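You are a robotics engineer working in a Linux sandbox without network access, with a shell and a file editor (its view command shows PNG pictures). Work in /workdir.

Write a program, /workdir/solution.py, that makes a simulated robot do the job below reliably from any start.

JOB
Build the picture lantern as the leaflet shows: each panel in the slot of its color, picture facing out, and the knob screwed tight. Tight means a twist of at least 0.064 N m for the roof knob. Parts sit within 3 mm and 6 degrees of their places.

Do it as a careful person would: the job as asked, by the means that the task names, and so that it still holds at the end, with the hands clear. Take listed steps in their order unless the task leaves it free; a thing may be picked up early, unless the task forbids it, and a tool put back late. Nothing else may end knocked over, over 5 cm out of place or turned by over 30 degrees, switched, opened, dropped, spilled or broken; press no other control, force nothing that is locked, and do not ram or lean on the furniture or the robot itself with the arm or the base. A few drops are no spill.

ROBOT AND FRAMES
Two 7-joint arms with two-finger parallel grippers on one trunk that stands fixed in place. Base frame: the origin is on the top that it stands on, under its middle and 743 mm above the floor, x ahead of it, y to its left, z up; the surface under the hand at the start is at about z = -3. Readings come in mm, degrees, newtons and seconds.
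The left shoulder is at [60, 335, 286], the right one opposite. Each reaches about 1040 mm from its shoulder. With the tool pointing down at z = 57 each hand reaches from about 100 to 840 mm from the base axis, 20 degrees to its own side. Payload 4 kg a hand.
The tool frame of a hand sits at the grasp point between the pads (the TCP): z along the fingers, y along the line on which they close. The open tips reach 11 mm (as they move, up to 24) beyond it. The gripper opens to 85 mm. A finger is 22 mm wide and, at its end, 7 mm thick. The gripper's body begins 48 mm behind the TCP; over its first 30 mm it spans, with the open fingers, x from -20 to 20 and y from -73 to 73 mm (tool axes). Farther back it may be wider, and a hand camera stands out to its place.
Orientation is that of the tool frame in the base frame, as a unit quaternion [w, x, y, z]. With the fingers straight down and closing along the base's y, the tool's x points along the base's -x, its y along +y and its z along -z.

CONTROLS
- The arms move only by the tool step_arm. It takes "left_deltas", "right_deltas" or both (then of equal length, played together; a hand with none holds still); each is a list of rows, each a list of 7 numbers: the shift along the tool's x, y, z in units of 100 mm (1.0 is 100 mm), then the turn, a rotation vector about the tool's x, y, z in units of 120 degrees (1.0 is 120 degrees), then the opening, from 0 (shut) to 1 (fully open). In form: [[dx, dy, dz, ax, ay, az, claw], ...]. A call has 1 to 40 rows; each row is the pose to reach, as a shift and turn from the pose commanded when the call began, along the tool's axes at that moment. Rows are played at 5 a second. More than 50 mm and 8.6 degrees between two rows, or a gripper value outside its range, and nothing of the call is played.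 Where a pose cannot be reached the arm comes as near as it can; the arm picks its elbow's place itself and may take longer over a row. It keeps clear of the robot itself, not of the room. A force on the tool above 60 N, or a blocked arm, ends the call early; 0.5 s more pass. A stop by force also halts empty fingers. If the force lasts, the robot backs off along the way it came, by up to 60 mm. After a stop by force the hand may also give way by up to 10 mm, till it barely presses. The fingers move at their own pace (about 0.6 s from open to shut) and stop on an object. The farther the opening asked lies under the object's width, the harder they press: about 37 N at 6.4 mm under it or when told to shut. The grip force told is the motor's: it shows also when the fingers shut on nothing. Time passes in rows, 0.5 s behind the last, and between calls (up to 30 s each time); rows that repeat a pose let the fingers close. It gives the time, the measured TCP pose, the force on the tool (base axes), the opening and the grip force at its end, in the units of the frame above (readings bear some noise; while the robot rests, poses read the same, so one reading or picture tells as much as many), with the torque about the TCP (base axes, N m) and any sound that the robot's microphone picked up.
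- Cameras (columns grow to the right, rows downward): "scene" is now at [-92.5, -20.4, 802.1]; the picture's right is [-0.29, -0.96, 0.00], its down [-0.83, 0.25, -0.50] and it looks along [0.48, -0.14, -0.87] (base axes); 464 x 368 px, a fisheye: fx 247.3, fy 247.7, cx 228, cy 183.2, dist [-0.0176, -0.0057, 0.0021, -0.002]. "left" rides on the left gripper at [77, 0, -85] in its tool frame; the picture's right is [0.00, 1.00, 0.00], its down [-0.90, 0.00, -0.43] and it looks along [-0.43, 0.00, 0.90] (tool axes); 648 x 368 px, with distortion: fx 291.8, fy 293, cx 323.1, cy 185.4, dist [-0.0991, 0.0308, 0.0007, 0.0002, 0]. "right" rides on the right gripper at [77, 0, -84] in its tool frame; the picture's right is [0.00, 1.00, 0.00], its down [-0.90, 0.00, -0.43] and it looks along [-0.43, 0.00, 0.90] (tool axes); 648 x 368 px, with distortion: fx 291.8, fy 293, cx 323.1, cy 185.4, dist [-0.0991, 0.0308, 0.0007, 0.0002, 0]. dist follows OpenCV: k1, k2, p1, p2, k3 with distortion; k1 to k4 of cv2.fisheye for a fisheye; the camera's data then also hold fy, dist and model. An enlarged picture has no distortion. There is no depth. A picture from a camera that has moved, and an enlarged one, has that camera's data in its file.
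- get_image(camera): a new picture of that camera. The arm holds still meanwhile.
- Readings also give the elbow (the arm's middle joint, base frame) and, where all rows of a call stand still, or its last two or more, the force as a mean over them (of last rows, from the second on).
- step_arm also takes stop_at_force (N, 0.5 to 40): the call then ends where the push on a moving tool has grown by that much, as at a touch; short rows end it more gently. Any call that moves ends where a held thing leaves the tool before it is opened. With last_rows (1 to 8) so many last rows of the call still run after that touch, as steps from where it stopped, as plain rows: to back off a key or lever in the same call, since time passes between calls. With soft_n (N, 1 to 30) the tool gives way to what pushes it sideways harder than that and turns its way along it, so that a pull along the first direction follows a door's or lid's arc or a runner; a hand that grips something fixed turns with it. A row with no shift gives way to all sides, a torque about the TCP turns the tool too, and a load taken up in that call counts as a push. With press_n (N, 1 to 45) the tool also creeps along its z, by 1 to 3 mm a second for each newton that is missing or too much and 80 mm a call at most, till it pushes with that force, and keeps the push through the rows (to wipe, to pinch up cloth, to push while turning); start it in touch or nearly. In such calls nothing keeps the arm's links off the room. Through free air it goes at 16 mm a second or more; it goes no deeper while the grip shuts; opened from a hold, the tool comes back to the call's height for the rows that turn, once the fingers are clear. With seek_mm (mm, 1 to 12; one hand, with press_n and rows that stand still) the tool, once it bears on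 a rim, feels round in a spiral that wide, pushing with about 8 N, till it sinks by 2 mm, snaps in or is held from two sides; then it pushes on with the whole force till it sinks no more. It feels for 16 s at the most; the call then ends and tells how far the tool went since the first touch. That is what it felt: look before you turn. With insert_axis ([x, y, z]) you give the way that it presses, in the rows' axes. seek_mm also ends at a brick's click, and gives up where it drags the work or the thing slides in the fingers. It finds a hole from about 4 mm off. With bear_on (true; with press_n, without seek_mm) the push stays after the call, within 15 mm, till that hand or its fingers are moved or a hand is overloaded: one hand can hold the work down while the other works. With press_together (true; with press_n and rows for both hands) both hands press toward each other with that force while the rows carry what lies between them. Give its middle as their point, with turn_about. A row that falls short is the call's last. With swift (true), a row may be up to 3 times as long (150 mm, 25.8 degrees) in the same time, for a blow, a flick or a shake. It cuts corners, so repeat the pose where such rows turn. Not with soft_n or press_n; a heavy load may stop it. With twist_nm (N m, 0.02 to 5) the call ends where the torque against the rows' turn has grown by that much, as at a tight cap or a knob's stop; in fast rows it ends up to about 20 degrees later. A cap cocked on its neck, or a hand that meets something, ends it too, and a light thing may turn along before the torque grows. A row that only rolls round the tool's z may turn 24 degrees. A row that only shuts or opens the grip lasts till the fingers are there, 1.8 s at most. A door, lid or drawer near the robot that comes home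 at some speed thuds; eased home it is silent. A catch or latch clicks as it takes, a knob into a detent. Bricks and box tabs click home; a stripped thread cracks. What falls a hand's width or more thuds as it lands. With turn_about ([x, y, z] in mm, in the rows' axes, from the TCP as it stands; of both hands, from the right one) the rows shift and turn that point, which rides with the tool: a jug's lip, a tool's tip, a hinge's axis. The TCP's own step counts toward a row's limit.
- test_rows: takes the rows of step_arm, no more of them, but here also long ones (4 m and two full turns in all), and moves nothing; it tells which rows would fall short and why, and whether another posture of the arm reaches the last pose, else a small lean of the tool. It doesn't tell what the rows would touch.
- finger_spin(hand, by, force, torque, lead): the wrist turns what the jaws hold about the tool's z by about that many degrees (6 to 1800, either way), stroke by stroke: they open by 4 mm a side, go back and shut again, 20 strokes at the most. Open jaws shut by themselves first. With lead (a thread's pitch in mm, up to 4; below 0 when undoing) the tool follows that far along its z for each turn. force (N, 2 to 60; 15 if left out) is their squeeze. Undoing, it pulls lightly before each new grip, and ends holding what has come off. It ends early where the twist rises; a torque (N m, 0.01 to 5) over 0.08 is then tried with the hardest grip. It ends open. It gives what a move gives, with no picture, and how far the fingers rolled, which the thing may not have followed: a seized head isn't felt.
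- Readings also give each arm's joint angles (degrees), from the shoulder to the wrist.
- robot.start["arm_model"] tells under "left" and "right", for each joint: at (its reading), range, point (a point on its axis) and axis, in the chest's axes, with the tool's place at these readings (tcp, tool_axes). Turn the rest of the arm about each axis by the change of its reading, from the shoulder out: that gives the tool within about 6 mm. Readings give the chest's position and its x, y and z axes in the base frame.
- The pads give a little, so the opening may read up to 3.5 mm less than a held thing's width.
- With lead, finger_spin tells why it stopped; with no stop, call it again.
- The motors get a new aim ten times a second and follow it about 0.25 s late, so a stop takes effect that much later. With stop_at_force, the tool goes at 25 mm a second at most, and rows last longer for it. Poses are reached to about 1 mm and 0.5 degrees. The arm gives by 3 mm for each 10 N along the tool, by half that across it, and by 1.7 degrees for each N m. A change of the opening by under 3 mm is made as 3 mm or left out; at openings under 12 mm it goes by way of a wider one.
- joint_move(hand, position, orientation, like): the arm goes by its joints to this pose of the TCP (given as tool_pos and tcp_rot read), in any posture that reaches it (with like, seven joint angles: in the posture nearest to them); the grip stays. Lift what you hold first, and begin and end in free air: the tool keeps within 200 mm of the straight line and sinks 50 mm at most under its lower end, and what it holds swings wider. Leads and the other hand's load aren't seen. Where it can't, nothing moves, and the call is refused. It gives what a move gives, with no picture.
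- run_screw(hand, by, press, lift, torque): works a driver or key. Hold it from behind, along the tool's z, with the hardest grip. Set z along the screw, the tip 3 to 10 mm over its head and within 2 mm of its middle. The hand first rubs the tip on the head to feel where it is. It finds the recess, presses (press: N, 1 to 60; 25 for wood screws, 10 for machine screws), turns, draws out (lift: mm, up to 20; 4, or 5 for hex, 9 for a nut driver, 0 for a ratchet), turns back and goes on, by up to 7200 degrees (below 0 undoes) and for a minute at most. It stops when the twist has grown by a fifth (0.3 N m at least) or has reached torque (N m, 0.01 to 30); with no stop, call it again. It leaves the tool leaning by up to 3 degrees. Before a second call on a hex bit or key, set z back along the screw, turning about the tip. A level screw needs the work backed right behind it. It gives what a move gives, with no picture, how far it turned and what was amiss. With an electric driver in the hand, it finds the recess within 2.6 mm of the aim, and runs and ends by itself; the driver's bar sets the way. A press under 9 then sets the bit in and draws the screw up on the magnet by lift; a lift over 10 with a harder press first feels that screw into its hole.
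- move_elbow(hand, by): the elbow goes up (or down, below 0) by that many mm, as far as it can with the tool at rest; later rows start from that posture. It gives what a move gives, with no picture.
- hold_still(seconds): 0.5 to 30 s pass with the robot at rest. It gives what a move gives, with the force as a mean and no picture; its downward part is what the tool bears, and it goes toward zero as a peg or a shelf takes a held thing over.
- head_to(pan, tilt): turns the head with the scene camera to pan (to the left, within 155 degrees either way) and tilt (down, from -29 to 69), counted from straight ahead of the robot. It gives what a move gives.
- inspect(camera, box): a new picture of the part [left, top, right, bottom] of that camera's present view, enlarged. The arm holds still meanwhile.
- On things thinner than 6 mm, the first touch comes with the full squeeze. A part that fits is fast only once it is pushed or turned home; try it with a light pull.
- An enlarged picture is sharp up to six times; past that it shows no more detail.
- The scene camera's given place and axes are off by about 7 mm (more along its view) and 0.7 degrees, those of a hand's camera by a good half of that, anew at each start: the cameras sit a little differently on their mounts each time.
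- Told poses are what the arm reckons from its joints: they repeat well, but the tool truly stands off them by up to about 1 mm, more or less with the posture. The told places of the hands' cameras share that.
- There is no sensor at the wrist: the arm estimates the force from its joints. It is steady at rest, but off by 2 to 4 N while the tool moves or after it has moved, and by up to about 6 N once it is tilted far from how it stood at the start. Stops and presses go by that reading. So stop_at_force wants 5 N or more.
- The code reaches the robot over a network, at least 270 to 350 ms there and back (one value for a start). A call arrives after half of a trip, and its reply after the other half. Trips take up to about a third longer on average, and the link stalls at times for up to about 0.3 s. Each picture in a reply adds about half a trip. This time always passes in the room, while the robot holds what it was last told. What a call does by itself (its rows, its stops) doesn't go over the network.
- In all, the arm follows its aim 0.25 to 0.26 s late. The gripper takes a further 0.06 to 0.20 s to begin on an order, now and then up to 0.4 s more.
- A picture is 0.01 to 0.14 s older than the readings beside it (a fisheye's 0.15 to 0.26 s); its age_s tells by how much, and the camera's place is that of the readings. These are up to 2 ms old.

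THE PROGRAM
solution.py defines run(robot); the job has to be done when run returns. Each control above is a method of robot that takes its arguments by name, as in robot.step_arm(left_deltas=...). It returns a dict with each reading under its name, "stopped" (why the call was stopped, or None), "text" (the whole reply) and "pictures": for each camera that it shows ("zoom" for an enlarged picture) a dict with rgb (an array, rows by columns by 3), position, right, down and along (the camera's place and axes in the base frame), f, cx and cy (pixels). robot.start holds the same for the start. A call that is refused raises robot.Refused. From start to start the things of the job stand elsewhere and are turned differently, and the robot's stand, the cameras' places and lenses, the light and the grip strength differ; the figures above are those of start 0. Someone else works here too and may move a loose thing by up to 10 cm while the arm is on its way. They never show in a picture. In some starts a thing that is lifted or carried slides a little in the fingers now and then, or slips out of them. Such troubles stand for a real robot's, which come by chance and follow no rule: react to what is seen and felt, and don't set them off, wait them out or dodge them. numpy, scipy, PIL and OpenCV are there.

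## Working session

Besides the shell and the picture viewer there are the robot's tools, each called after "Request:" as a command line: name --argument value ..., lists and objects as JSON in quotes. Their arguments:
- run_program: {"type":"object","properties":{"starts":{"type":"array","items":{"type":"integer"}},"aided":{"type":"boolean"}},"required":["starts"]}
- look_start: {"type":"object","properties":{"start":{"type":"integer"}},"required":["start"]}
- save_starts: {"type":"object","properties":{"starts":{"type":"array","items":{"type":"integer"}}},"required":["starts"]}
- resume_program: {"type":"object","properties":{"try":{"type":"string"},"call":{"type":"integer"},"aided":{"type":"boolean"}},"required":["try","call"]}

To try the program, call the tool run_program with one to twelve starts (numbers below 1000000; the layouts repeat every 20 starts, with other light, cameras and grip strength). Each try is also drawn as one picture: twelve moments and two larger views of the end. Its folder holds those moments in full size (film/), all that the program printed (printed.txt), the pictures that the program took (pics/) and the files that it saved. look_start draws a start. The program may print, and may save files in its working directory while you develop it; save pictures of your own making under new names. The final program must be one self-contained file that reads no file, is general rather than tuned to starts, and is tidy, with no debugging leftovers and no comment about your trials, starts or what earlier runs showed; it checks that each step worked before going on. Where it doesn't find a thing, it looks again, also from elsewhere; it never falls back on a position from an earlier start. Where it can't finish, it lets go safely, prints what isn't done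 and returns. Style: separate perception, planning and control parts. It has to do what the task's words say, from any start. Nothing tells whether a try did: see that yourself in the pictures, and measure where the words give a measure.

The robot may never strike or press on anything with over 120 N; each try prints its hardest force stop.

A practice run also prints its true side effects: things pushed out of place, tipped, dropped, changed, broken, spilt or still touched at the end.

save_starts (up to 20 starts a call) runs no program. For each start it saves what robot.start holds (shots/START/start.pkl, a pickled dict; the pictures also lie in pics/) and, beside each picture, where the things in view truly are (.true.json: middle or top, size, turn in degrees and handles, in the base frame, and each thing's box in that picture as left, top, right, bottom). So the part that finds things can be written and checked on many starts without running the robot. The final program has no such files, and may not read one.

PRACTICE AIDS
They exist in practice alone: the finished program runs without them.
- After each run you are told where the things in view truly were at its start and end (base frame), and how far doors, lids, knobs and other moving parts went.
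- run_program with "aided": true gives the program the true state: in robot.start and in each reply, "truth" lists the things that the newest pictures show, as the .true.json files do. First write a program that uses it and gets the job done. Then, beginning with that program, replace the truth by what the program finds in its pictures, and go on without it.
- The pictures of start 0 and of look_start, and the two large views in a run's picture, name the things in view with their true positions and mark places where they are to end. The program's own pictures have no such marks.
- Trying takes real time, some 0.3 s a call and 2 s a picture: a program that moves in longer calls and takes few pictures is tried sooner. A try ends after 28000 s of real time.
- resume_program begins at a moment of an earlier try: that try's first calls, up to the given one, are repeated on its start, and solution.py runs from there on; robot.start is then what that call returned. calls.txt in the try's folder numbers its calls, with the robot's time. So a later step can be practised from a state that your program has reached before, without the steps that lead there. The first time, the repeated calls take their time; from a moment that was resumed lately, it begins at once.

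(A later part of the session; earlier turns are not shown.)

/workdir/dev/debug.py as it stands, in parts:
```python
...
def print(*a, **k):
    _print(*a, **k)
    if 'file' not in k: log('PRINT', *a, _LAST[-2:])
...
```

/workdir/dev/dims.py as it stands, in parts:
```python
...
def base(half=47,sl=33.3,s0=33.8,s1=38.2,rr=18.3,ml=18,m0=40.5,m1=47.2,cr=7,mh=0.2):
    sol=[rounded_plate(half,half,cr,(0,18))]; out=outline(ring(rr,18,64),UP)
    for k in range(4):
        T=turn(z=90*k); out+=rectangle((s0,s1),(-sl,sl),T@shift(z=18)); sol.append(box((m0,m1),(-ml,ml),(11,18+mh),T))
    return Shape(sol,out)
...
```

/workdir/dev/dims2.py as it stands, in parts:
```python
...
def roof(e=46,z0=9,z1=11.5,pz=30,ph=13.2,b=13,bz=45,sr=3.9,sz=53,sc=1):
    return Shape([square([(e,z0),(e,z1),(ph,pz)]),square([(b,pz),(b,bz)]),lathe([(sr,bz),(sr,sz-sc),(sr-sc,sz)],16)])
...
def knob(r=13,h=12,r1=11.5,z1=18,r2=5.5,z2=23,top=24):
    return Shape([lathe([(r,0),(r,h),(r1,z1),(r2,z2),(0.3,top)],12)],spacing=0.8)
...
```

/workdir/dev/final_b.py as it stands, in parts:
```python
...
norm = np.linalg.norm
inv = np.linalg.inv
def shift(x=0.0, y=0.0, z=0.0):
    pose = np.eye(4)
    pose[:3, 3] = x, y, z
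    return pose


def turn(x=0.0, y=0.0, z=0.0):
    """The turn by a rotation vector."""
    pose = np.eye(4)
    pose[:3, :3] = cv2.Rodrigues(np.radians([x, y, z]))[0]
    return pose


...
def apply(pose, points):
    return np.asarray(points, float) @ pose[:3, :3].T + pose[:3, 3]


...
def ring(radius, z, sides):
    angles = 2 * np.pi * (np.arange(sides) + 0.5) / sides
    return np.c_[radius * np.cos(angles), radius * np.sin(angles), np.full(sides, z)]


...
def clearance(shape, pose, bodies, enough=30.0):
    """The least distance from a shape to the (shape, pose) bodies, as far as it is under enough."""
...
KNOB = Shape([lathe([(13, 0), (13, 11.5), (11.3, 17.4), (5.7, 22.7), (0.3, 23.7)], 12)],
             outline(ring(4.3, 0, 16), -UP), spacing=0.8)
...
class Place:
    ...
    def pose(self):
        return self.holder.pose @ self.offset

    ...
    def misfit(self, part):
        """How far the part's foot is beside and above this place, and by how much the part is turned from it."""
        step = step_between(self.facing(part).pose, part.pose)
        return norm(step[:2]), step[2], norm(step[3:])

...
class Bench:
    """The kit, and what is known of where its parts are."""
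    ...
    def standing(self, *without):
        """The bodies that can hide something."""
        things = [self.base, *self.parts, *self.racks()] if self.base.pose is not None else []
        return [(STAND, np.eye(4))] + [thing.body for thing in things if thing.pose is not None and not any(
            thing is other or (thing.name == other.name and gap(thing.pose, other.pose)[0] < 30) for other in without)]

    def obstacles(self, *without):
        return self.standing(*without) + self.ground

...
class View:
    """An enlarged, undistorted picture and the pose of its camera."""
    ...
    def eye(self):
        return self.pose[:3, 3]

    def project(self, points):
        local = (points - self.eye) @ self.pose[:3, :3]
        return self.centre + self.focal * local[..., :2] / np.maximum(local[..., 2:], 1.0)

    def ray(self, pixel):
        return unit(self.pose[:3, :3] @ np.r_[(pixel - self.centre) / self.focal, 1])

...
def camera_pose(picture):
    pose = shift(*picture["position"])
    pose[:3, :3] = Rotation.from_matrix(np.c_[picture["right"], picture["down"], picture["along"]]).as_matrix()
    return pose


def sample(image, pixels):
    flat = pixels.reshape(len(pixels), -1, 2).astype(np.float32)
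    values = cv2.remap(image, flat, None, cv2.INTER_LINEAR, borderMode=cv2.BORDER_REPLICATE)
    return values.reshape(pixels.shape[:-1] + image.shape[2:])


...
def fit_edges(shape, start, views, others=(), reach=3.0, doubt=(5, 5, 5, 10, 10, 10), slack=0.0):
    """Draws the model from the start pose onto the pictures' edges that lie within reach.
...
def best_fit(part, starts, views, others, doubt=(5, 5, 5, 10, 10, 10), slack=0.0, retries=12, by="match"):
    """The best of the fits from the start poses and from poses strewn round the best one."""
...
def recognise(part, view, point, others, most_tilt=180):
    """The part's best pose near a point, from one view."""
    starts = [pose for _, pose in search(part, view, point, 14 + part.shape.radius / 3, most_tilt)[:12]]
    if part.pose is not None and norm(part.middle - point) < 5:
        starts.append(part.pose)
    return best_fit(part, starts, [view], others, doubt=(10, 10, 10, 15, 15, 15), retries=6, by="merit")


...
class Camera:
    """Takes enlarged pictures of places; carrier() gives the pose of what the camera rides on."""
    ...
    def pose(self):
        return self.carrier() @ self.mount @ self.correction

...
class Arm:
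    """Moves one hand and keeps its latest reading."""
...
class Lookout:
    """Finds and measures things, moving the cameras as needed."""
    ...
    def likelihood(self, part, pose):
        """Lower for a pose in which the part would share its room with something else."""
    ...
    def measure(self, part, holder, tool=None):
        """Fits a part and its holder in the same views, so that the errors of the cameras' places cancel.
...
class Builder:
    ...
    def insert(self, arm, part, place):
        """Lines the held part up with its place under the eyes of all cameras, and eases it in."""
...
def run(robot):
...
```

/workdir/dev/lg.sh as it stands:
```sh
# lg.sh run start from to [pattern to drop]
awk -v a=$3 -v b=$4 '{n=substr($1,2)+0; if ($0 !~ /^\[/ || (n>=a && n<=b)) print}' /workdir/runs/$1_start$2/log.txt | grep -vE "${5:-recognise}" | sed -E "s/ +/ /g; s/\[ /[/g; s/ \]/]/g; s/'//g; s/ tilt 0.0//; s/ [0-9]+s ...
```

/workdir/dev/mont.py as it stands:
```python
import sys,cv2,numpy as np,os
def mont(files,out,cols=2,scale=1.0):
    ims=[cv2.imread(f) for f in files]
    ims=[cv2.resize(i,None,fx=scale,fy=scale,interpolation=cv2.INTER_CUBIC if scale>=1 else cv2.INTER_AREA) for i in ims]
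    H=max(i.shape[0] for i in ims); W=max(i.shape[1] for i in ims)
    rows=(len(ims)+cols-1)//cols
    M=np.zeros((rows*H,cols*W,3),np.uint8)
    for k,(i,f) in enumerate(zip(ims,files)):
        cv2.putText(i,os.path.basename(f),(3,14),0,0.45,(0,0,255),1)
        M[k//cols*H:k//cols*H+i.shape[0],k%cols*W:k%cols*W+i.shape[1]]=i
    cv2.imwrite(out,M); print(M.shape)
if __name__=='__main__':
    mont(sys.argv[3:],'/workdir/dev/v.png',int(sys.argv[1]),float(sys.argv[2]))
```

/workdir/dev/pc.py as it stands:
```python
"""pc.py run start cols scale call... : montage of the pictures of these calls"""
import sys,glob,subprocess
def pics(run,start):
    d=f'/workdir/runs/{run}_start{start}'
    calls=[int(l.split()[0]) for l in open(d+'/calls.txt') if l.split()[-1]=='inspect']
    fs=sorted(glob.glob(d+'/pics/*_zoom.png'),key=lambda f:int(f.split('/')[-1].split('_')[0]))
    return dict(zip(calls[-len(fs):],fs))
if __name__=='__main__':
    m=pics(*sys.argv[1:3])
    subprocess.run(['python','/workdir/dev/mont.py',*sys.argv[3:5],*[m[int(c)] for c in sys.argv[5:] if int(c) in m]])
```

```bash
cd /workdir && cat > dev/replay.py <<'E'
"""Offline: a Lookout that is fed the recorded pictures of a run."""
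import sys, json, pickle, glob, importlib.util, numpy as np, cv2
sys.path.insert(0, '/workdir/dev')
from pc import pics
np.set_printoptions(precision=2, suppress=True, linewidth=200, legacy='1.25')
def load(path):
    spec = importlib.util.spec_from_file_location('sol', path); m = importlib.util.module_from_spec(spec); sys.modules['sol'] = m; spec.loader.exec_module(m); return m
def picture(f):
    p = json.load(open(f[:-3] + 'json')); p['rgb'] = cv2.imread(f)[..., ::-1]; return p
class Stub: pass
class Replay:
    def __init__(s, S, run, start):
        s.S = S; s.P = pics(run, start)
        s.calls = {int(l.split()[0]): l.split()[-1] for l in open(f'/workdir/runs/{run}_start{start}/calls.txt')}
        s.robot = Stub(); s.robot.start = pickle.load(open(f'/workdir/shots/{start}/start.pkl', 'rb'))
        s.arms = {h: S.Arm(s.robot, h) for h in S.HANDS}; s.bench = b = S.Bench()
        s.L = S.Lookout.__new__(S.Lookout); s.L.arms, s.L.bench = s.arms, b
        s.L.head = S.Camera(s.robot, 'scene', picture(f'/workdir/runs/{run}_start{start}/pics/002_scene.png'))
    def is_head(s, c): return np.linalg.norm(np.array(json.load(open(s.P[c][:-3] + 'json'))['position']) - s.L.head.mount[:3, 3]) < 20
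    def calibrate(s, rough):
        S, b = s.S, s.bench; b.base.pose = rough
        hand = [c for c in sorted(s.P) if not s.is_head(c)][:10]
        for arm, cs in zip(s.arms.values(), (hand[:5], hand[5:])):
            vs = [S.View(picture(s.P[c])) for c in cs]
            pairs = [(v.told, g.pose) for v in vs if (g := S.recognise(b.base, v, b.base.middle, [], most_tilt=15)).edges > 0.7]
            arm.camera.correction, b.base.pose = S.calibrate(pairs)
        v = S.View(picture(s.P[max(c for c in s.P if c < hand[0])]))
        f = S.fit_edges(S.FIXTURES, b.base.pose, [v], [(S.STAND, np.eye(4))], 20, (15, 15, 10, 1, 1, 1))
        s.L.head.correction = S.inv(v.told) @ b.board @ S.inv(f.pose) @ v.told
    def feed(s, **calls):
        """calls: scene=, left=, right= call numbers"""
        S = s.S
        for cam in [s.L.head] + [a.camera for a in s.arms.values()]:
            c = calls.get(cam.name)
            cam.look = (lambda *a, c=c, cam=cam: c and S.View(picture(s.P[c]), cam.correction))
            if cam.name != 'scene':
                arm = s.arms[cam.name]
                tool = S.camera_pose(picture(s.P[c])) @ S.inv(cam.mount) if c else arm.model.parked
                arm.reading = dict(arm.reading); arm.reading[cam.name + '_tool_pos'] = tool[:3, 3]
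                arm.reading[cam.name + '_tcp_rot'] = np.roll(S.Rotation.from_matrix(tool[:3, :3]).as_quat(), 1)
E
cat > dev/t_knob.py <<'E'
from replay import *
S = load(sys.argv[1])
for start, rough in ((85, (229, -6, 4, 4)), (83, (250, 93, -2, -7))):
    R = Replay(S, '035', start); R.calibrate(S.shift(*rough[:3]) @ S.turn(z=rough[3])); b = R.bench
    for p in b.parts: p.pose = p.seat.pose
    b.knob.pose = b.knob.pose @ S.shift(z=7)
    for c in [c for c, n in R.calls.items() if n == 'finger_spin' and c < 440]:
        R.feed(scene=c + 1, left=c + 2, right=c + 3)
        arm = min(R.arms.values(), key=lambda a: np.linalg.norm(a.tool[:3, 3] - b.knob.middle)); arm.reading[arm.side + '_gripper_width'] = 40
        R.L.measure(b.knob, b.roof, arm.tool)
        print(start, c, np.array(b.knob.seat.misfit(b.knob)), np.array(b.roof.seat.misfit(b.roof)))
E
cd dev && python t_knob.py final_b.py
```

```text
85 330 [0.09 7.26 0.69] [2.44 0.38 0.71]
85 335 [0.27 7.08 2.1 ] [ 1.07 -0.01  6.13]
85 340 [0.24 6.68 0.74] [ 0.61 -0.04  7.22]
85 345 [0.14 6.18 0.83] [ 2.71 -0.03  3.95]
85 350 [0.18 5.86 0.96] [ 1.83 -0.01  5.5 ]
85 355 [0.07 5.19 2.28] [4.15 0.05 2.03]
85 360 [0.12 4.66 1.66] [4.21 0.   1.53]
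85 365 [0.09 4.44 2.14] [4.66 0.02 1.12]
85 370 [0.11 3.96 1.66] [5.34 0.05 0.51]
85 375 [0.1  3.55 1.66] [5.78 0.1  0.14]
85 380 [0.17 3.12 3.21] [5.98 0.1  0.02]
85 385 [0.2  2.82 3.93] [ 5.88 -0.03  0.16]
85 390 [0.37 2.2  4.59] [ 5.93 -0.04  0.85]
85 395 [0.2  1.98 3.65] [5.83 0.1  0.07]
85 400 [0.31 2.03 0.65] [5.42 0.03 0.19]
85 405 [0.28 1.5  1.31] [ 6.19 -0.08  0.32]
85 410 [0.36 0.83 1.25] [ 6.67 -0.03  0.03]
85 415 [0.3  0.84 0.56] [ 5.7  -0.01  0.2 ]
85 420 [0.49 0.06 2.36] [6.58 0.02 0.24]
85 425 [ 0.43 -0.77  4.5 ] [6.2  0.48 0.13]
85 430 [0.23 0.11 1.84] [5.09 1.02 0.4 ]
83 335 [0.33 6.57 1.09] [1.78 0.72 5.06]
83 340 [0.37 5.76 2.12] [0.16 0.37 7.85]
83 345 [0.41 5.31 2.11] [1.45 0.52 6.04]
83 350 [0.51 4.84 2.54] [3.42 0.74 2.98]
83 355 [0.27 4.57 1.84] [4.42 0.64 0.3 ]
83 360 [0.37 4.06 2.32] [3.5  0.98 0.28]
83 365 [0.55 3.48 2.41] [4.39 1.36 2.12]
83 370 [0.38 3.03 2.16] [5.   1.78 0.4 ]
83 375 [0.32 2.94 2.29] [5.37 0.81 0.43]
83 380 [0.26 2.53 2.09] [5.27 1.08 0.44]
83 385 [0.51 1.83 2.21] [5.45 1.19 0.92]
83 390 [0.42 1.68 1.96] [6.29 0.93 0.49]
83 395 [0.5  1.14 2.  ] [6.4  1.18 0.44]
83 400 [0.26 0.89 1.48] [6.07 1.35 0.49]
83 405 [0.43 0.24 2.4 ] [5.87 1.02 1.12]
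83 410 [ 0.43 -0.13  2.05] [5.86 1.42 0.49]
83 415 [ 0.49 -0.54  2.76] [6.12 1.45 0.76]
83 420 [ 0.05 -0.46  1.37] [4.87 0.91 0.31]
83 425 [ 0.37 -0.26  1.62] [1.73 0.19 5.33]
83 430 [ 0.34 -0.5   5.33] [1.63 0.1  6.23]
```

```bash
cd /workdir && sed -n 431,640p runs/035_start83/calls.txt | awk '{printf "%s%s ", $1,substr($4,1,1)}'; echo; python - <<'E'
import sys; sys.path.insert(0,'dev')
from pc import pics
import cv2, numpy as np, json
b=pics('035',83)
cs=[c for c in b if 440<c<720 and json.load(open(b[c][:-3]+'json'))['position'][2]<700]
cs=cs[::max(1,len(cs)//24)][:24]
ims=[]
for c in cs:
    i=cv2.resize(cv2.imread(b[c]),(270,155),interpolation=cv2.INTER_AREA); cv2.putText(i,str(c),(3,14),0,0.5,(0,0,255),1); ims.append(i)
cv2.imwrite('dev/v.png',np.vstack([np.hstack(ims[k:k+6]) for k in range(0,24,6)]))
E
```

```text
431i 432i 433i 434s 435s 436s 437s 438i 439i 440i 441s 442i 443s 444i 445i 446i 447s 448i 449s 450s 451s 452s 453i 454i 455i 456s 457i 458i 459i 460s 461i 462i 463i 464s 465i 466i 467i 468s 469s 470i 471i 472i 473s 474s 475i 476i 477i 478s 479s 480i 481s 482i 483s 484s 485s 486i 487s 488s 489s 490s 491s 492i 493i 494i 495s 496i 497i 498i 499s 500i 501i 502i 503f 504i 505i 506i 507s 508s 509s 510s 511i 512i 513i 514i 515s 516i 517s 518i 519i 520i 521s 522i 523s 524s 525s 526s 527s 528i 529i 530i 531s 532i 533i 534i 535s 536i 537i 538i 539s 540s 541i 542i 543i 544s 545s 546s 547i 548i 549i 550s 551s 552i 553s 554i 555s 556i 557s 558s 559s 560i 561i 562i 563s 564i 565i 566i 567s 568i 569i 570i 571s 572s 573s 574s 575i 576i 577i 578i 579i 580i 581i 582i 583i 584i 585s 586i 587s 588i 589s 590s 591i 592i 593i 594i 595i 596i 597i 598i 599s 600i 601s 602i 603s 604i 605s 606s 607s 608s 609s 610s 611s 612s 613i 614i 615i 616s 617i 618s 619i 620s 621s 622i 623s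 624s 625s 626s 627s 628s 629s 630j 631s 632i 633i 634i 635s 636i 637s 638i 639s 640s 
```

View /workdir/dev/v.png

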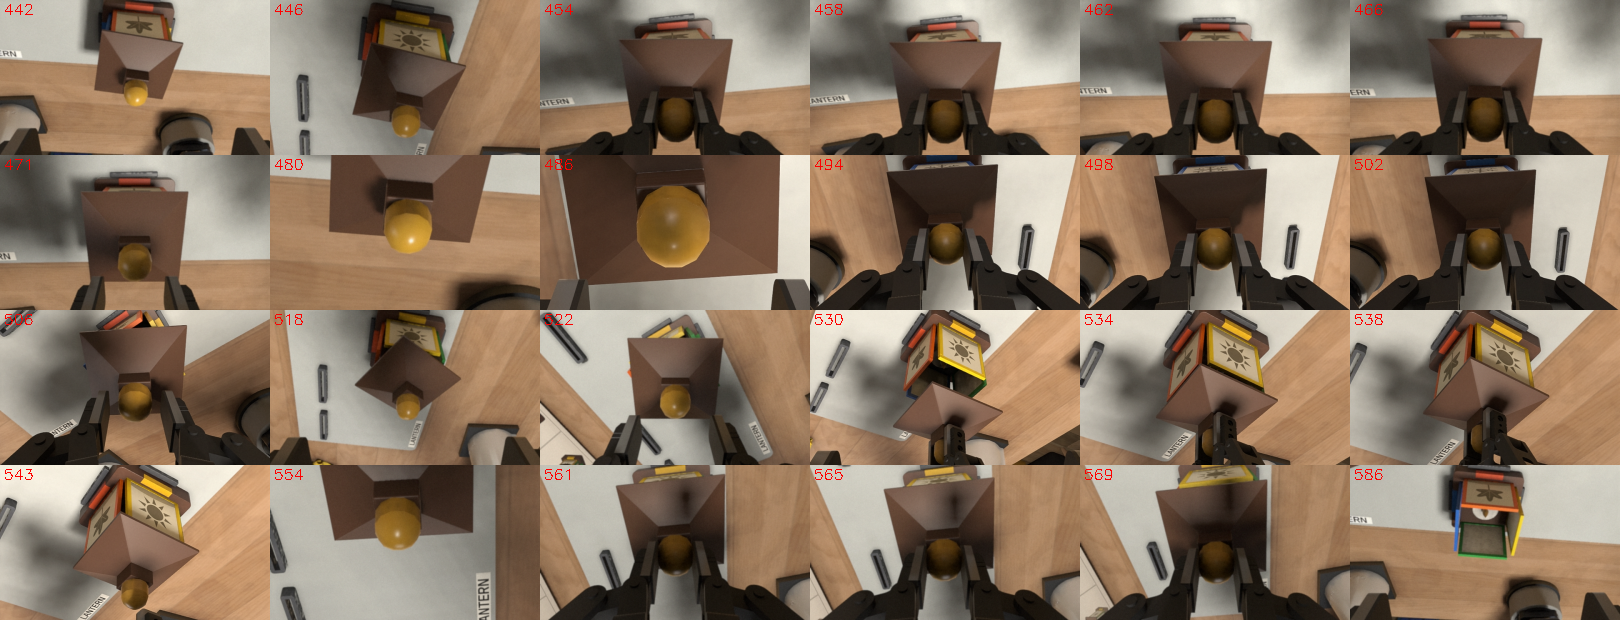

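```bash
cd /workdir && sed -n 466,700p runs/035_start85/calls.txt | awk '{printf "%s%s ", $1,substr($4,1,1)}' | sed 's/[0-9]*s /./g'; echo; python - <<'E'
import sys; sys.path.insert(0,'dev')
from pc import pics
import cv2, numpy as np, json
b=pics('035',85)
cs=[c for c in b if 466<c<900 and json.load(open(b[c][:-3]+'json'))['position'][2]<700]
cs=cs[:36]
ims=[]
for c in cs:
    i=cv2.resize(cv2.imread(b[c]),(240,138),interpolation=cv2.INTER_AREA); cv2.putText(i,str(c),(3,14),0,0.5,(0,0,255),1); ims.append(i)
cv2.imwrite('dev/v.png',np.vstack([np.hstack(ims[k:k+6]) for k in range(0,36,6)]))
E
```

```text
466i 467i 468i ..471i 472i 473i ..476i 477i 478i ..481i .483i ...487i .....493i 494i 495i .497i 498i 499i ........508i 509i 510i .512i .514i ..517i 518i 519i 520i 521i 522i 523i 524i .526i .528i ...532i ......539i 540i 541i .543i 544i 545i .547i 548i 549i ..552i 553i 554i ...558i 559i 560i 561i 562i 563i 564i 565i 566i 567i .569i .571i .573i 574i .576i .578i .580i 581i 582i 583i 584i 585i 586i .588i .590i .592i .594i .596i .598i .600i .602i ..605i 606i 607i 608i 609i .611i .613i 614m .616i .618i ..621i 622i 623i 624i .626i .628i 629i 630i ..633i 634i 635i .637i .639i .641i ..644i 645i 646i 647i .649i .651i 652i 653i .655i 656i 657i .659i .661i ..664i ..667i 668i 669i 670i .672i .674i 675i 676i ..679i 680i 681i .683i .685i .687i ..690i 691i 692i 693i 694i 695i 696i 697i 698i 699i .
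```

View /workdir/dev/v.png

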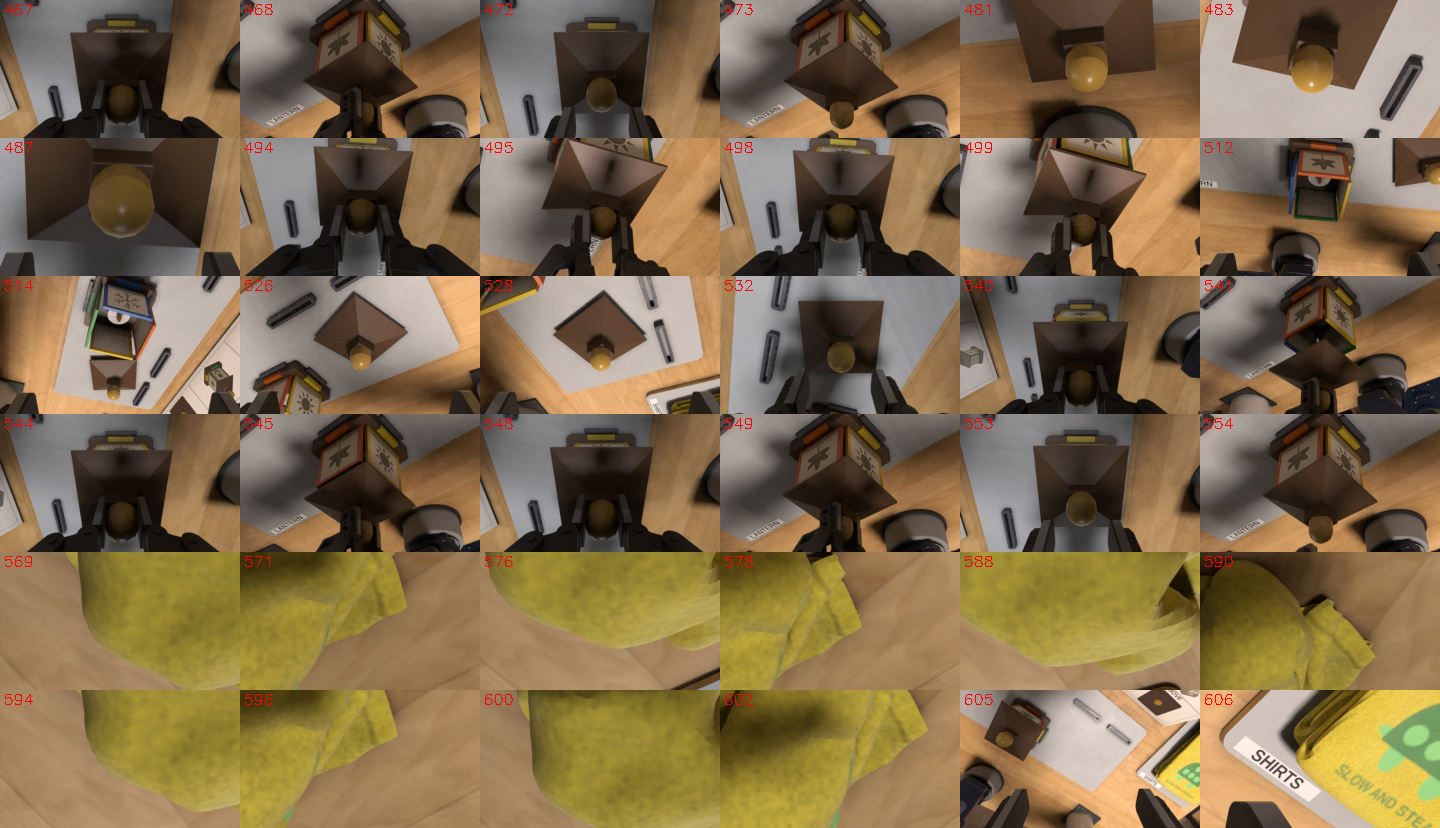

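```bash
cd /workdir && cat runs/02[5-7]_*/log.txt runs/03[134]_*/log.txt | grep examine | sed -E 's/.*examine ([a-z]+).* ([0-9.]+)\/([0-9.]+).*/\1 \2 \3/' | python -c "
import sys,collections,numpy as np
D=collections.defaultdict(list)
for l in sys.stdin:
    n,e,p=l.split(); D[n].append(float(e)*np.interp(float(p),[0,.6,1],[.2,.8,1]))
for n,v in D.items(): print(n,len(v),np.sort(v)[:7].round(2),np.median(v).round(2))
"
cat > dev/t_shirt.py <<'E'
from replay import *
S = load(sys.argv[1])
for start, rough in ((85, (229, -6, 4, 4)), (83, (250, 93, -2, -7))):
    R = Replay(S, '035', start); R.calibrate(S.shift(*rough[:3]) @ S.turn(z=rough[3])); b = R.bench
    for p in b.parts[:-1]: p.pose = p.seat.pose
    hand = [c for c in sorted(R.P) if c > 560 and not R.is_head(c) and picture(R.P[c])['f'] > 1100]
    out = []
    for c, d in zip(hand, hand[1:]):
        vs = [S.View(picture(R.P[k])) for k in (c, d)]
        if not 2 <= d - c <= 3 or np.linalg.norm(vs[0].eye - vs[1].eye) < 50: continue
        arm = R.arms['left' if vs[0].eye[1] + vs[1].eye[1] > 0 else 'right']
        vs = [S.View(picture(R.P[k]), arm.camera.correction) for k in (c, d)]
        rays = [v.ray(np.array(v.rgb.shape[1::-1]) / 2) for v in vs]
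        t = np.linalg.lstsq(np.c_[rays[0], -rays[1]], vs[1].eye - vs[0].eye, rcond=None)[0]
        a, e = vs[0].eye + t[0] * rays[0], vs[1].eye + t[1] * rays[1]
        if np.linalg.norm(a - e) > 8: continue
        others = b.standing(b.knob)
        g = S.best_fit(b.knob, [S.recognise(b.knob, v, a, others).pose for v in vs], vs, others, slack=0.2, retries=20, by='merit')
        singles = [S.best_fit(b.knob, [g.pose], [v], others, doubt=(1, 1, 1, .5, .5, .5), retries=4).edges for v in vs]
        out.append((round(g.merit, 2), c, np.round(singles, 2), R.L.likelihood(b.knob, g.pose), round(S.clearance(S.KNOB, g.pose, b.obstacles(b.knob))), (S.inv(b.board) @ g.pose)[:3, 3].round()))
    print(start, len(out))
    for o in sorted(out, key=lambda o: -o[0])[:10]: print(*o)
E
cd dev && python t_shirt.py final_b.py
```

```text
tea 61 [0.6  0.63 0.63 0.64 0.64 0.66 0.67] 0.75
orange 55 [0.63 0.71 0.73 0.73 0.74 0.74 0.74] 0.8
blue 69 [0.58 0.65 0.66 0.66 0.68 0.69 0.7 ] 0.76
yellow 50 [0.75 0.75 0.76 0.76 0.76 0.76 0.77] 0.9
green 53 [0.49 0.52 0.66 0.69 0.72 0.72 0.73] 0.8
roof 76 [0.57 0.63 0.64 0.66 0.66 0.67 0.68] 0.74
knob 70 [0.44 0.45 0.66 0.69 0.74 0.75 0.75] 0.87
85 63
0.68 616 [0.68 0.69] 1.0 30 [ 108. -413.   63.]
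0.61 755 [0.52 0.65] 1.0 21 [  86. -388.   32.]
0.61 1273 [0.71 0.37] 1.0 14 [  80. -448.   22.]
0.6 1027 [0.72 0.39] 1.0 13 [  80. -448.   21.]
0.58 952 [0.71 0.38] 1.0 10 [  79. -406.   20.]
0.58 1275 [0.54 0.47] 1.0 0 [  70. -449.   11.]
0.57 637 [0.72 0.35] 1.0 11 [  80. -411.   20.]
0.57 831 [0.43 0.66] 1.0 -2 [  67. -420.   10.]
0.57 1129 [0.72 0.38] 1.0 11 [  79. -441.   20.]
0.56 1198 [0.74 0.27] 1.0 2 [  76. -431.   10.]
83 18
0.63 869 [0.65 0.45] 0.75 20 [ 285. -376.   25.]
0.63 1030 [0.67 0.4 ] 0.75 20 [ 287. -375.   24.]
0.62 1083 [0.64 0.42] 0.75 21 [ 286. -376.   25.]
0.61 919 [0.6  0.46] 0.75 21 [ 285. -377.   25.]
0.61 946 [0.63 0.43] 0.75 21 [ 285. -376.   25.]
0.54 843 [0.36 0.58] 1.0 9 [ 284. -378.   10.]
0.54 976 [0.42 0.49] 0.75 18 [ 277. -372.   18.]
0.54 1058 [0.38 0.58] 0.75 21 [ 279. -369.   22.]
0.53 893 [0.41 0.48] 0.75 22 [ 278. -371.   21.]
0.53 1144 [0.52 0.42] 0.75 27 [ 290. -365.   37.]
```

```bash
cd /workdir; sed -n 497,510p runs/035_start85/calls.txt | awk '{printf "%s %s %s; ", $1,$2,$4}'; echo; grep -H "examine knob" runs/02[5-7]_*/log.txt runs/03[134]_*/log.txt | grep -E " 0\.[3-6][0-9]/| 0\.[0-9]+/0\.[0-5]" | cut -c1-160; cat dev/ed.py; sed -n 815,925p dev/final_b.py
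```

```text
497 1161.4 inspect; 498 1162.0 inspect; 499 1162.5 inspect; 500 1166.8 step_arm; 501 1168.5 step_arm; 502 1171.4 step_arm; 503 1172.5 step_arm; 504 1173.8 step_arm; 505 1176.2 step_arm; 506 1178.0 step_arm; 507 1184.2 step_arm; 508 1184.5 inspect; 509 1185.5 inspect; 510 1186.1 inspect; 
runs/025_start29/log.txt:[370 758s] examine knob [399.3 283.9  -0.1] yaw 67.8 tilt 101.1 0.55/0.63 
runs/025_start29/log.txt:[395 830s] examine knob [440.  270.2 -14. ] yaw 98.4 tilt 97.6 0.51/0.71 
runs/034_start70/log.txt:[441 898s] examine knob [138.4 -54.6  -0.5] yaw 25.1 tilt 2.6 0.67/0.98 
def sub(f,a,b):
    import glob
    f=(glob.glob(f'/workdir/src/{f}*.py') or [f'/workdir/{f}'])[0]
    s=open(f).read(); assert s.count(a)==1,(f,a,s.count(a)); open(f,'w').write(s.replace(a,b))
def between(f,a,b,new):
    "replace from the start of a up to (not including) b"
    import glob
    f=(glob.glob(f'/workdir/src/{f}*.py') or [f'/workdir/{f}'])[0]
    s=open(f).read(); assert s.count(a)==1,(f,a,s.count(a)); i=s.index(a); j=s.index(b,i+len(a)) if b else len(s); open(f,'w').write(s[:i]+new+s[j:])
class ArmModel:
    """Closed-form kinematics of an arm that keeps its elbow up."""

    def __init__(self, start, side):
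        model = start["arm_model"][side]
        joints = np.array(model["point"])
        self.mirror = HANDS[side]
        self.shoulder = joints[1] + start["chest position"]
        self.upper, self.fore = norm(joints[3] - joints[1]), norm(joints[5] - joints[3])
        self.hand = norm(model["tcp"] - joints[5])
        self.parked = shift(*self.shoulder + [350, 130 * self.mirror, 20]) @ turn(z=180) @ DOWN

    def wrist(self, tool):
        """The wrist's place, from the shoulder."""
        return tool[..., :3, 3] - self.hand * tool[..., :3, 2] - self.shoulder

    def posture(self, tool):
        """The seven joint angles, for one tool pose or an array of them."""
        def undone(axis, about_z, about_y):
            level = (axis[..., 0] + 1j * axis[..., 1]) * np.exp(-1j * np.radians(about_z))
            upright = (axis[..., 2] + 1j * level.real) * np.exp(-1j * np.radians(about_y))
            return np.stack([upright.imag, level.imag, upright.real], axis=-1)

        wrist = self.wrist(tool)
        span = np.clip(norm(wrist, axis=-1), self.upper - self.fore + 1, self.upper + self.fore - 1)
        bend = np.degrees(np.arccos((span**2 - self.upper**2 - self.fore**2) / (2 * self.upper * self.fore)))
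        rise = np.degrees(np.arccos((span**2 + self.upper**2 - self.fore**2) / (2 * self.upper * span)))
        bearing, pitch = heading(wrist), zenith(wrist) - rise
        across, along = (undone(tool[..., :3, k], bearing, pitch + bend) for k in (0, 2))
        swivel, flex = wrap(2 * heading(along)) / 2, zenith(along) * np.sign(along[..., 0])
        roll = heading(-undone(across, swivel, flex))
        sign = self.mirror
        return np.array([-sign * bearing, pitch, 0 * pitch, bend, sign * swivel, flex, sign * roll])

    def strain(self, tool):
        """A cost that grows towards the joints' limits and is infinite out of reach."""
        bearing, _, _, bend, swivel, flex, roll = self.posture(tool)
        twist = wrap(swivel + roll)
        roll = twist - swivel * np.minimum(1, abs(flex) / 30)
        room = np.array([(143.5 - bend) / 6, (bend - 18) / 25, (112 - abs(flex)) / 20, (120 - abs(bearing)) / 20,
                         (165 - np.maximum(abs(roll), abs(twist))) / 50])
        return np.where(room < 0, np.inf, np.maximum(0, 1 - room) ** 2).sum(axis=0) + 0.2 * (twist / 180) ** 2

    def awkwardness(self, point):
        """How badly a point suits this arm for work from above."""
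        away = point - self.shoulder
        return min(self.strain(shift(*point) @ turn(z=heading(away) + 180) @ DOWN), 3) + norm(away) / 200

    def sweep(self, start, end, last_joint, bulge, straight):
        """Poses from start to end, straight or round the shoulder; the wrist rolls the way that it is free to."""
        def describe(tool, near=0.0):
            wrist, slant = self.wrist(tool), swing(-UP, tool[:3, 2])
            roll = near + wrap(heading((slant.T @ tool)[:3, 0]) - heading(wrist) - near)
            return [*tool[:3, 3], norm(wrist[:2]), heading(wrist), roll, *turn_vector(slant)]

        def poses(count):
            states = np.linspace(describe(start, -self.mirror * last_joint), describe(end), count)
            for phase, (x, y, z, radius, bearing, roll, *slant) in zip(np.linspace(0, np.pi, count), states):
                tool, outwards = turn(*slant) @ turn(z=bearing + roll + 180) @ DOWN, turn(z=bearing)[:3, 0]
                if not straight:
                    x, y, _ = self.shoulder + radius * outwards + self.hand * tool[:3, 2]
                yield shift(*bulge * np.sin(phase) * outwards + [x, y, z]) @ tool

        steps = np.array([gap(a, b) for a, b in itertools.pairwise(poses(9))])
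        return list(poses(int(8 * (steps / [38, 7.5]).max()) + 2))


def plan_route(model, start, last_joint, end, moving, bodies, floor):
    """Up, across as low over the floor as is clear, and down; or None.

    moving: the hand and its load, in the tool's frame.
    """
    def room(tool, body, enough):
        return min(clearance(shape, tool @ pose, [body], enough) for shape, pose in moving)

    lowest = max(min(start[2, 3], end[2, 3]), floor)
    wide, narrow = [20] * len(bodies), [min(room(start, body, 5), room(end, body, 5)) - 1 for body in bodies]
    detours = sorted(itertools.product(range(0, 260, 20), (0, -70, 70, -150, 150)), key=lambda d: d[0] + abs(d[1]))
    for margins, (rise, bulge) in itertools.product((wide, narrow), detours):
        ends = (shift(z=max(0, lowest + rise - tool[2, 3])) @ tool for tool in (start, end))
        path = model.sweep(*ends, last_joint, bulge, straight=len(moving) > 1)
        in_reach = np.isfinite(model.strain(np.array(path))).tolist()
        if in_reach == sorted(in_reach) and all(
                room(tool, body, margin) >= margin for tool in path[:0:-1] for body, margin in zip(bodies, margins)):
            return path + [end]
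    return None


def plan_viewpoints(model, mount, points, screens, bodies, wish, partner=None):
    """Clear tool poses, well apart, whose camera sees the points; the best first.

    wish: azimuth, elevation and distance of the camera; partner: another eye, whose line of sight is best crossed.
    """
    (azimuth, elevation, distance), centre, options, offered = wish, points.mean(axis=0), [], []
    for offset, (rise, stretch) in itertools.product(range(-180, 180, 15), ((0, 1), (12, 1), (0, 0.85), (8, 1.2))):
        attitude = turn(z=azimuth + offset - 90) @ turn(x=90 + elevation + rise)
        camera = shift(*centre) @ attitude @ shift(z=-stretch * distance)
        tool = camera @ inv(mount)
        unwished = (offset / 70) ** 2 + rise / 20 + 4 * abs(stretch - 1)
        hidden = 1 - unhidden(points, camera[:3, 3], screens).mean()
        in_line = 0 if partner is None else np.cos(np.radians(azimuth + offset - heading(partner - centre))) ** 4
        options.append((model.strain(tool) + unwished + 6 * hidden + 2 * in_line, tool))
    for cost, tool in sorted(options, key=lambda option: option[0]):
        apart = all(gap(tool, other)[0] > 90 for other in offered)
        if np.isfinite(cost) and apart and clearance(gripper(85), tool, bodies) > 22:
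            offered.append(tool)
            yield tool


# ======================================================================================
# Planning: grips, places and ways into the seats
```

```bash
cd /workdir/dev && sed -n 1,25p sf.py | cut -c1-220; ls ../runs/*/fits.pkl | wc -l; ls ../runs/025_start29/; cat >> t_shirt.py <<'E'
pickle.dump(KEEP, open('shirt.pkl', 'wb'))
E
sed -i "s/^S = load(sys.argv\[1\])/S = load(sys.argv[1]); KEEP = []/; s/^        singles = /        KEEP.append((g.merit, g.pose, [(R.P[k], v.pose) for k, v in zip((c, d), vs)]))\n        singles = /" t_shirt.py && python t_shirt.py final_b.py >/dev/null; sh lg.sh 025 29 355 400 "travel" | head -30
```

```text
# sf.py run start call... : draw the last fit at these calls
exec(open('/workdir/dev/dv.py').read())
run,s=sys.argv[1:3]; d=f'/workdir/runs/{run}_start{s}'
F=pickle.load(open(d+'/fits.pkl','rb'))
calls=[l.split() for l in open(d+'/calls.txt')]
zooms=sorted(glob.glob(d+'/pics/*_zoom.png'),key=lambda f:int(os.path.basename(f).split('_')[0]))
zmap=dict(zip([int(c[0]) for c in calls if c[3]=='inspect'],zooms))
def views_of(f):
    vs=[]
    for c,p in f['views']:
        v=loadview(zmap[c]); v.pose=p; vs.append(v)
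    return vs
PN={p.name:p for p in [BN.base]+BN.parts}; PN['rack']=Part('rack',RACK,{},2)
if __name__=='__main__':
    ims=[]
    for c in sys.argv[3:]:
        f=[f for f in F if f['call']==int(c)][-1]; oth=[(eval(n),p) for n,p in f['others']]
        for v in views_of(f): ims.append(label(draw(v,[(PN[f['part']].shape,f['pose'])],oth,z=float(os.environ.get("Z",1))),f"{c} {f['part']} {f['edges']:.2f}"))
    grid(ims,int(os.environ.get("C",3)))
82
calls.txt
film
film.png
fits.pkl
log.txt
pics
printed.txt
solution.py
state_143_orange.pkl
state_180_blue.pkl
state_217_yellow.pkl
state_252_green.pkl
state_287_roof.pkl
state_320_knob.pkl
state_343_roof.pkl
state_354_knob.pkl
state_379_roof.pkl
state_390_knob.pkl
state_405_roof.pkl
state_416_knob.pkl
state_455_roof.pkl
state_465_knob.pkl
state_66_tea.pkl
state_87_tea.pkl
[355] recognise knob [392.6 325.6 17.9] yaw -138.0 tilt 59.1 0.74/0.97
[357] recognise knob [403.6 303.9 27.6] yaw 78.6 tilt 95.6 0.65/0.54
[359] recognise knob [415.6 323.6 33.3] yaw -55.0 tilt 109.3 0.63/0.94
[363] recognise knob [421.9 324.1 13.5] yaw -174.5 tilt 124.8 0.74/0.95
[364] recognise knob [260.8 -161.6 10.] yaw 8.1 tilt 84.6 0.95/0.99
[365] recognise knob [52.7 267. 9.4] yaw -126.0 tilt 99.2 0.56/0.99
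[366] recognise knob [47.4 41. 2.5] yaw 170.2 tilt 16.7 0.69/0.79
[368] recognise knob [402.2 299.6 7.9] yaw 74.8 tilt 98.0 0.62/0.50
[370] recognise knob [414.9 338. 31.] yaw -60.3 tilt 108.1 0.68/0.99
[370] examine knob [399.3 283.9 -0.1] yaw 67.8 tilt 101.1 0.55/0.63 
[370] plan right final False c17.4 w 25.5 47.5 pitch 105 leans 4 15 to base [203.8 4.8 16.3] yaw 54.9 tilt 90.0
[373] trouble: the knob has moved
[373] PRINT Trying again: the knob has moved. [0.55/0.63, 0.06/0.73]
[377] follow_base [217.8 158.3 1.6] yaw -5.1 0.82/1.00 
[378] MOVED? knob 0.21/0.64 
[379] recognise knob [439.3 270.8 -3.1] yaw -169.5 tilt 124.9 0.73/0.86
[379] locate knob [439.3 270.8 -3.1] yaw -169.5 tilt 124.9
[379] === transfer roof
[380] recognise roof [217.3 158.7 77.5] yaw -95.0 tilt 0.1 0.80/0.98
[382] recognise roof [218.2 158.7 76.8] yaw -5.0 tilt 0.3 0.83/0.94
[384] recognise roof [218.2 158.7 76.5] yaw -94.9 tilt 0.2 0.90/0.85
[384] examine roof [218.1 158.7 76.6] yaw -94.9 tilt 0.2 0.86/0.90 
[386] measure roof [0.31 0.93 -0.46 0.18 0.05 0.17] [0.71/0.98, 0.77/0.90] base [217.7 158.2 1.6] yaw -5.1 
[389] follow_base [217.8 158.3 1.6] yaw -5.1 0.83/1.00 
[390] === transfer knob
[391] recognise knob [442.8 271.3 -8.2] yaw -177.6 tilt 124.9 0.73/0.87
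[393] recognise knob [439.2 266.8 -6.8] yaw 102.2 tilt 97.5 0.64/0.58
[395] recognise knob [445.3 270.9 -11.7] yaw -166.1 tilt 125.3 0.66/0.89
[395] examine knob [440. 270.2 -14.] yaw 98.4 tilt 97.6 0.51/0.71 
[395] plan right final False c15.3 w 25.5 47.5 pitch 60 leans 38 48 to base [244. 315.3 6.3] yaw 21.9 tilt 12.0
```

```bash
cd /workdir/dev && cat > t_halo.py <<'E'
from replay import *
S = load('final_b.py'); b = S.Bench()
real = []
for f in sorted(glob.glob('/workdir/runs/0[23]*/fits.pkl')):
    run, start = f.split('/')[-2].split('_start')
    if int(run) < 25 or int(run) in (28, 29, 30): continue
    P = pics(run, start)
    for x in pickle.load(open(f, 'rb')):
        if x['part'] == 'knob' and x['kw'].get('retries') == 20 and x['edges'] > 0.6:
            real.append((x['edges'], x['pose'], [(P[c], p) for c, p in x['views']]))
false = [x for x in pickle.load(open('shirt.pkl', 'rb')) if x[0] > 0.42]
def halo(pose, vs):
    out = []
    for f, p in vs:
        v = S.View(picture(f)); v.pose = p; m = S.apply(pose, S.KNOB.middle)
        rgb = cv2.GaussianBlur(v.rgb, (0, 0), 2)
        def chroma(r):
            c = S.sample(rgb, v.project(m + S.ring(r, 0, 24) @ v.pose[:3, :3].T)[None])[0]; return c / (c.sum(axis=1, keepdims=True) + 1)
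        d = np.linalg.norm(chroma(19) - np.median(chroma(7), axis=0), axis=1)
        out.append((d < 0.035).mean())
    return np.mean(out)
for name, L in (('real', real), ('false', false)):
    h = np.array([halo(p, vs) for _, p, vs in L]); print(name, len(L), np.sort(h).round(2))
E
python t_halo.py
```

```text
real 68 [0.   0.   0.   0.   0.   0.   0.   0.   0.   0.   0.   0.   0.   0.   0.   0.   0.   0.   0.   0.   0.   0.   0.   0.   0.   0.   0.   0.   0.   0.   0.   0.   0.   0.   0.   0.   0.   0.   0.
 0.   0.   0.   0.   0.   0.   0.   0.   0.   0.   0.   0.   0.   0.   0.   0.   0.   0.   0.   0.   0.02 0.02 0.04 0.04 0.04 0.08 0.1  0.1  0.52]
false 58 [0.23 0.31 0.38 0.4  0.4  0.42 0.44 0.46 0.48 0.5  0.5  0.52 0.52 0.52 0.52 0.54 0.54 0.54 0.54 0.54 0.54 0.56 0.56 0.56 0.58 0.58 0.58 0.58 0.58 0.58 0.58 0.58 0.58 0.58 0.58 0.58 0.58 0.6  0.6
 0.6  0.6  0.6  0.6  0.62 0.62 0.62 0.62 0.62 0.62 0.62 0.62 0.62 0.65 0.65 0.67 0.69 0.79 0.81]
```

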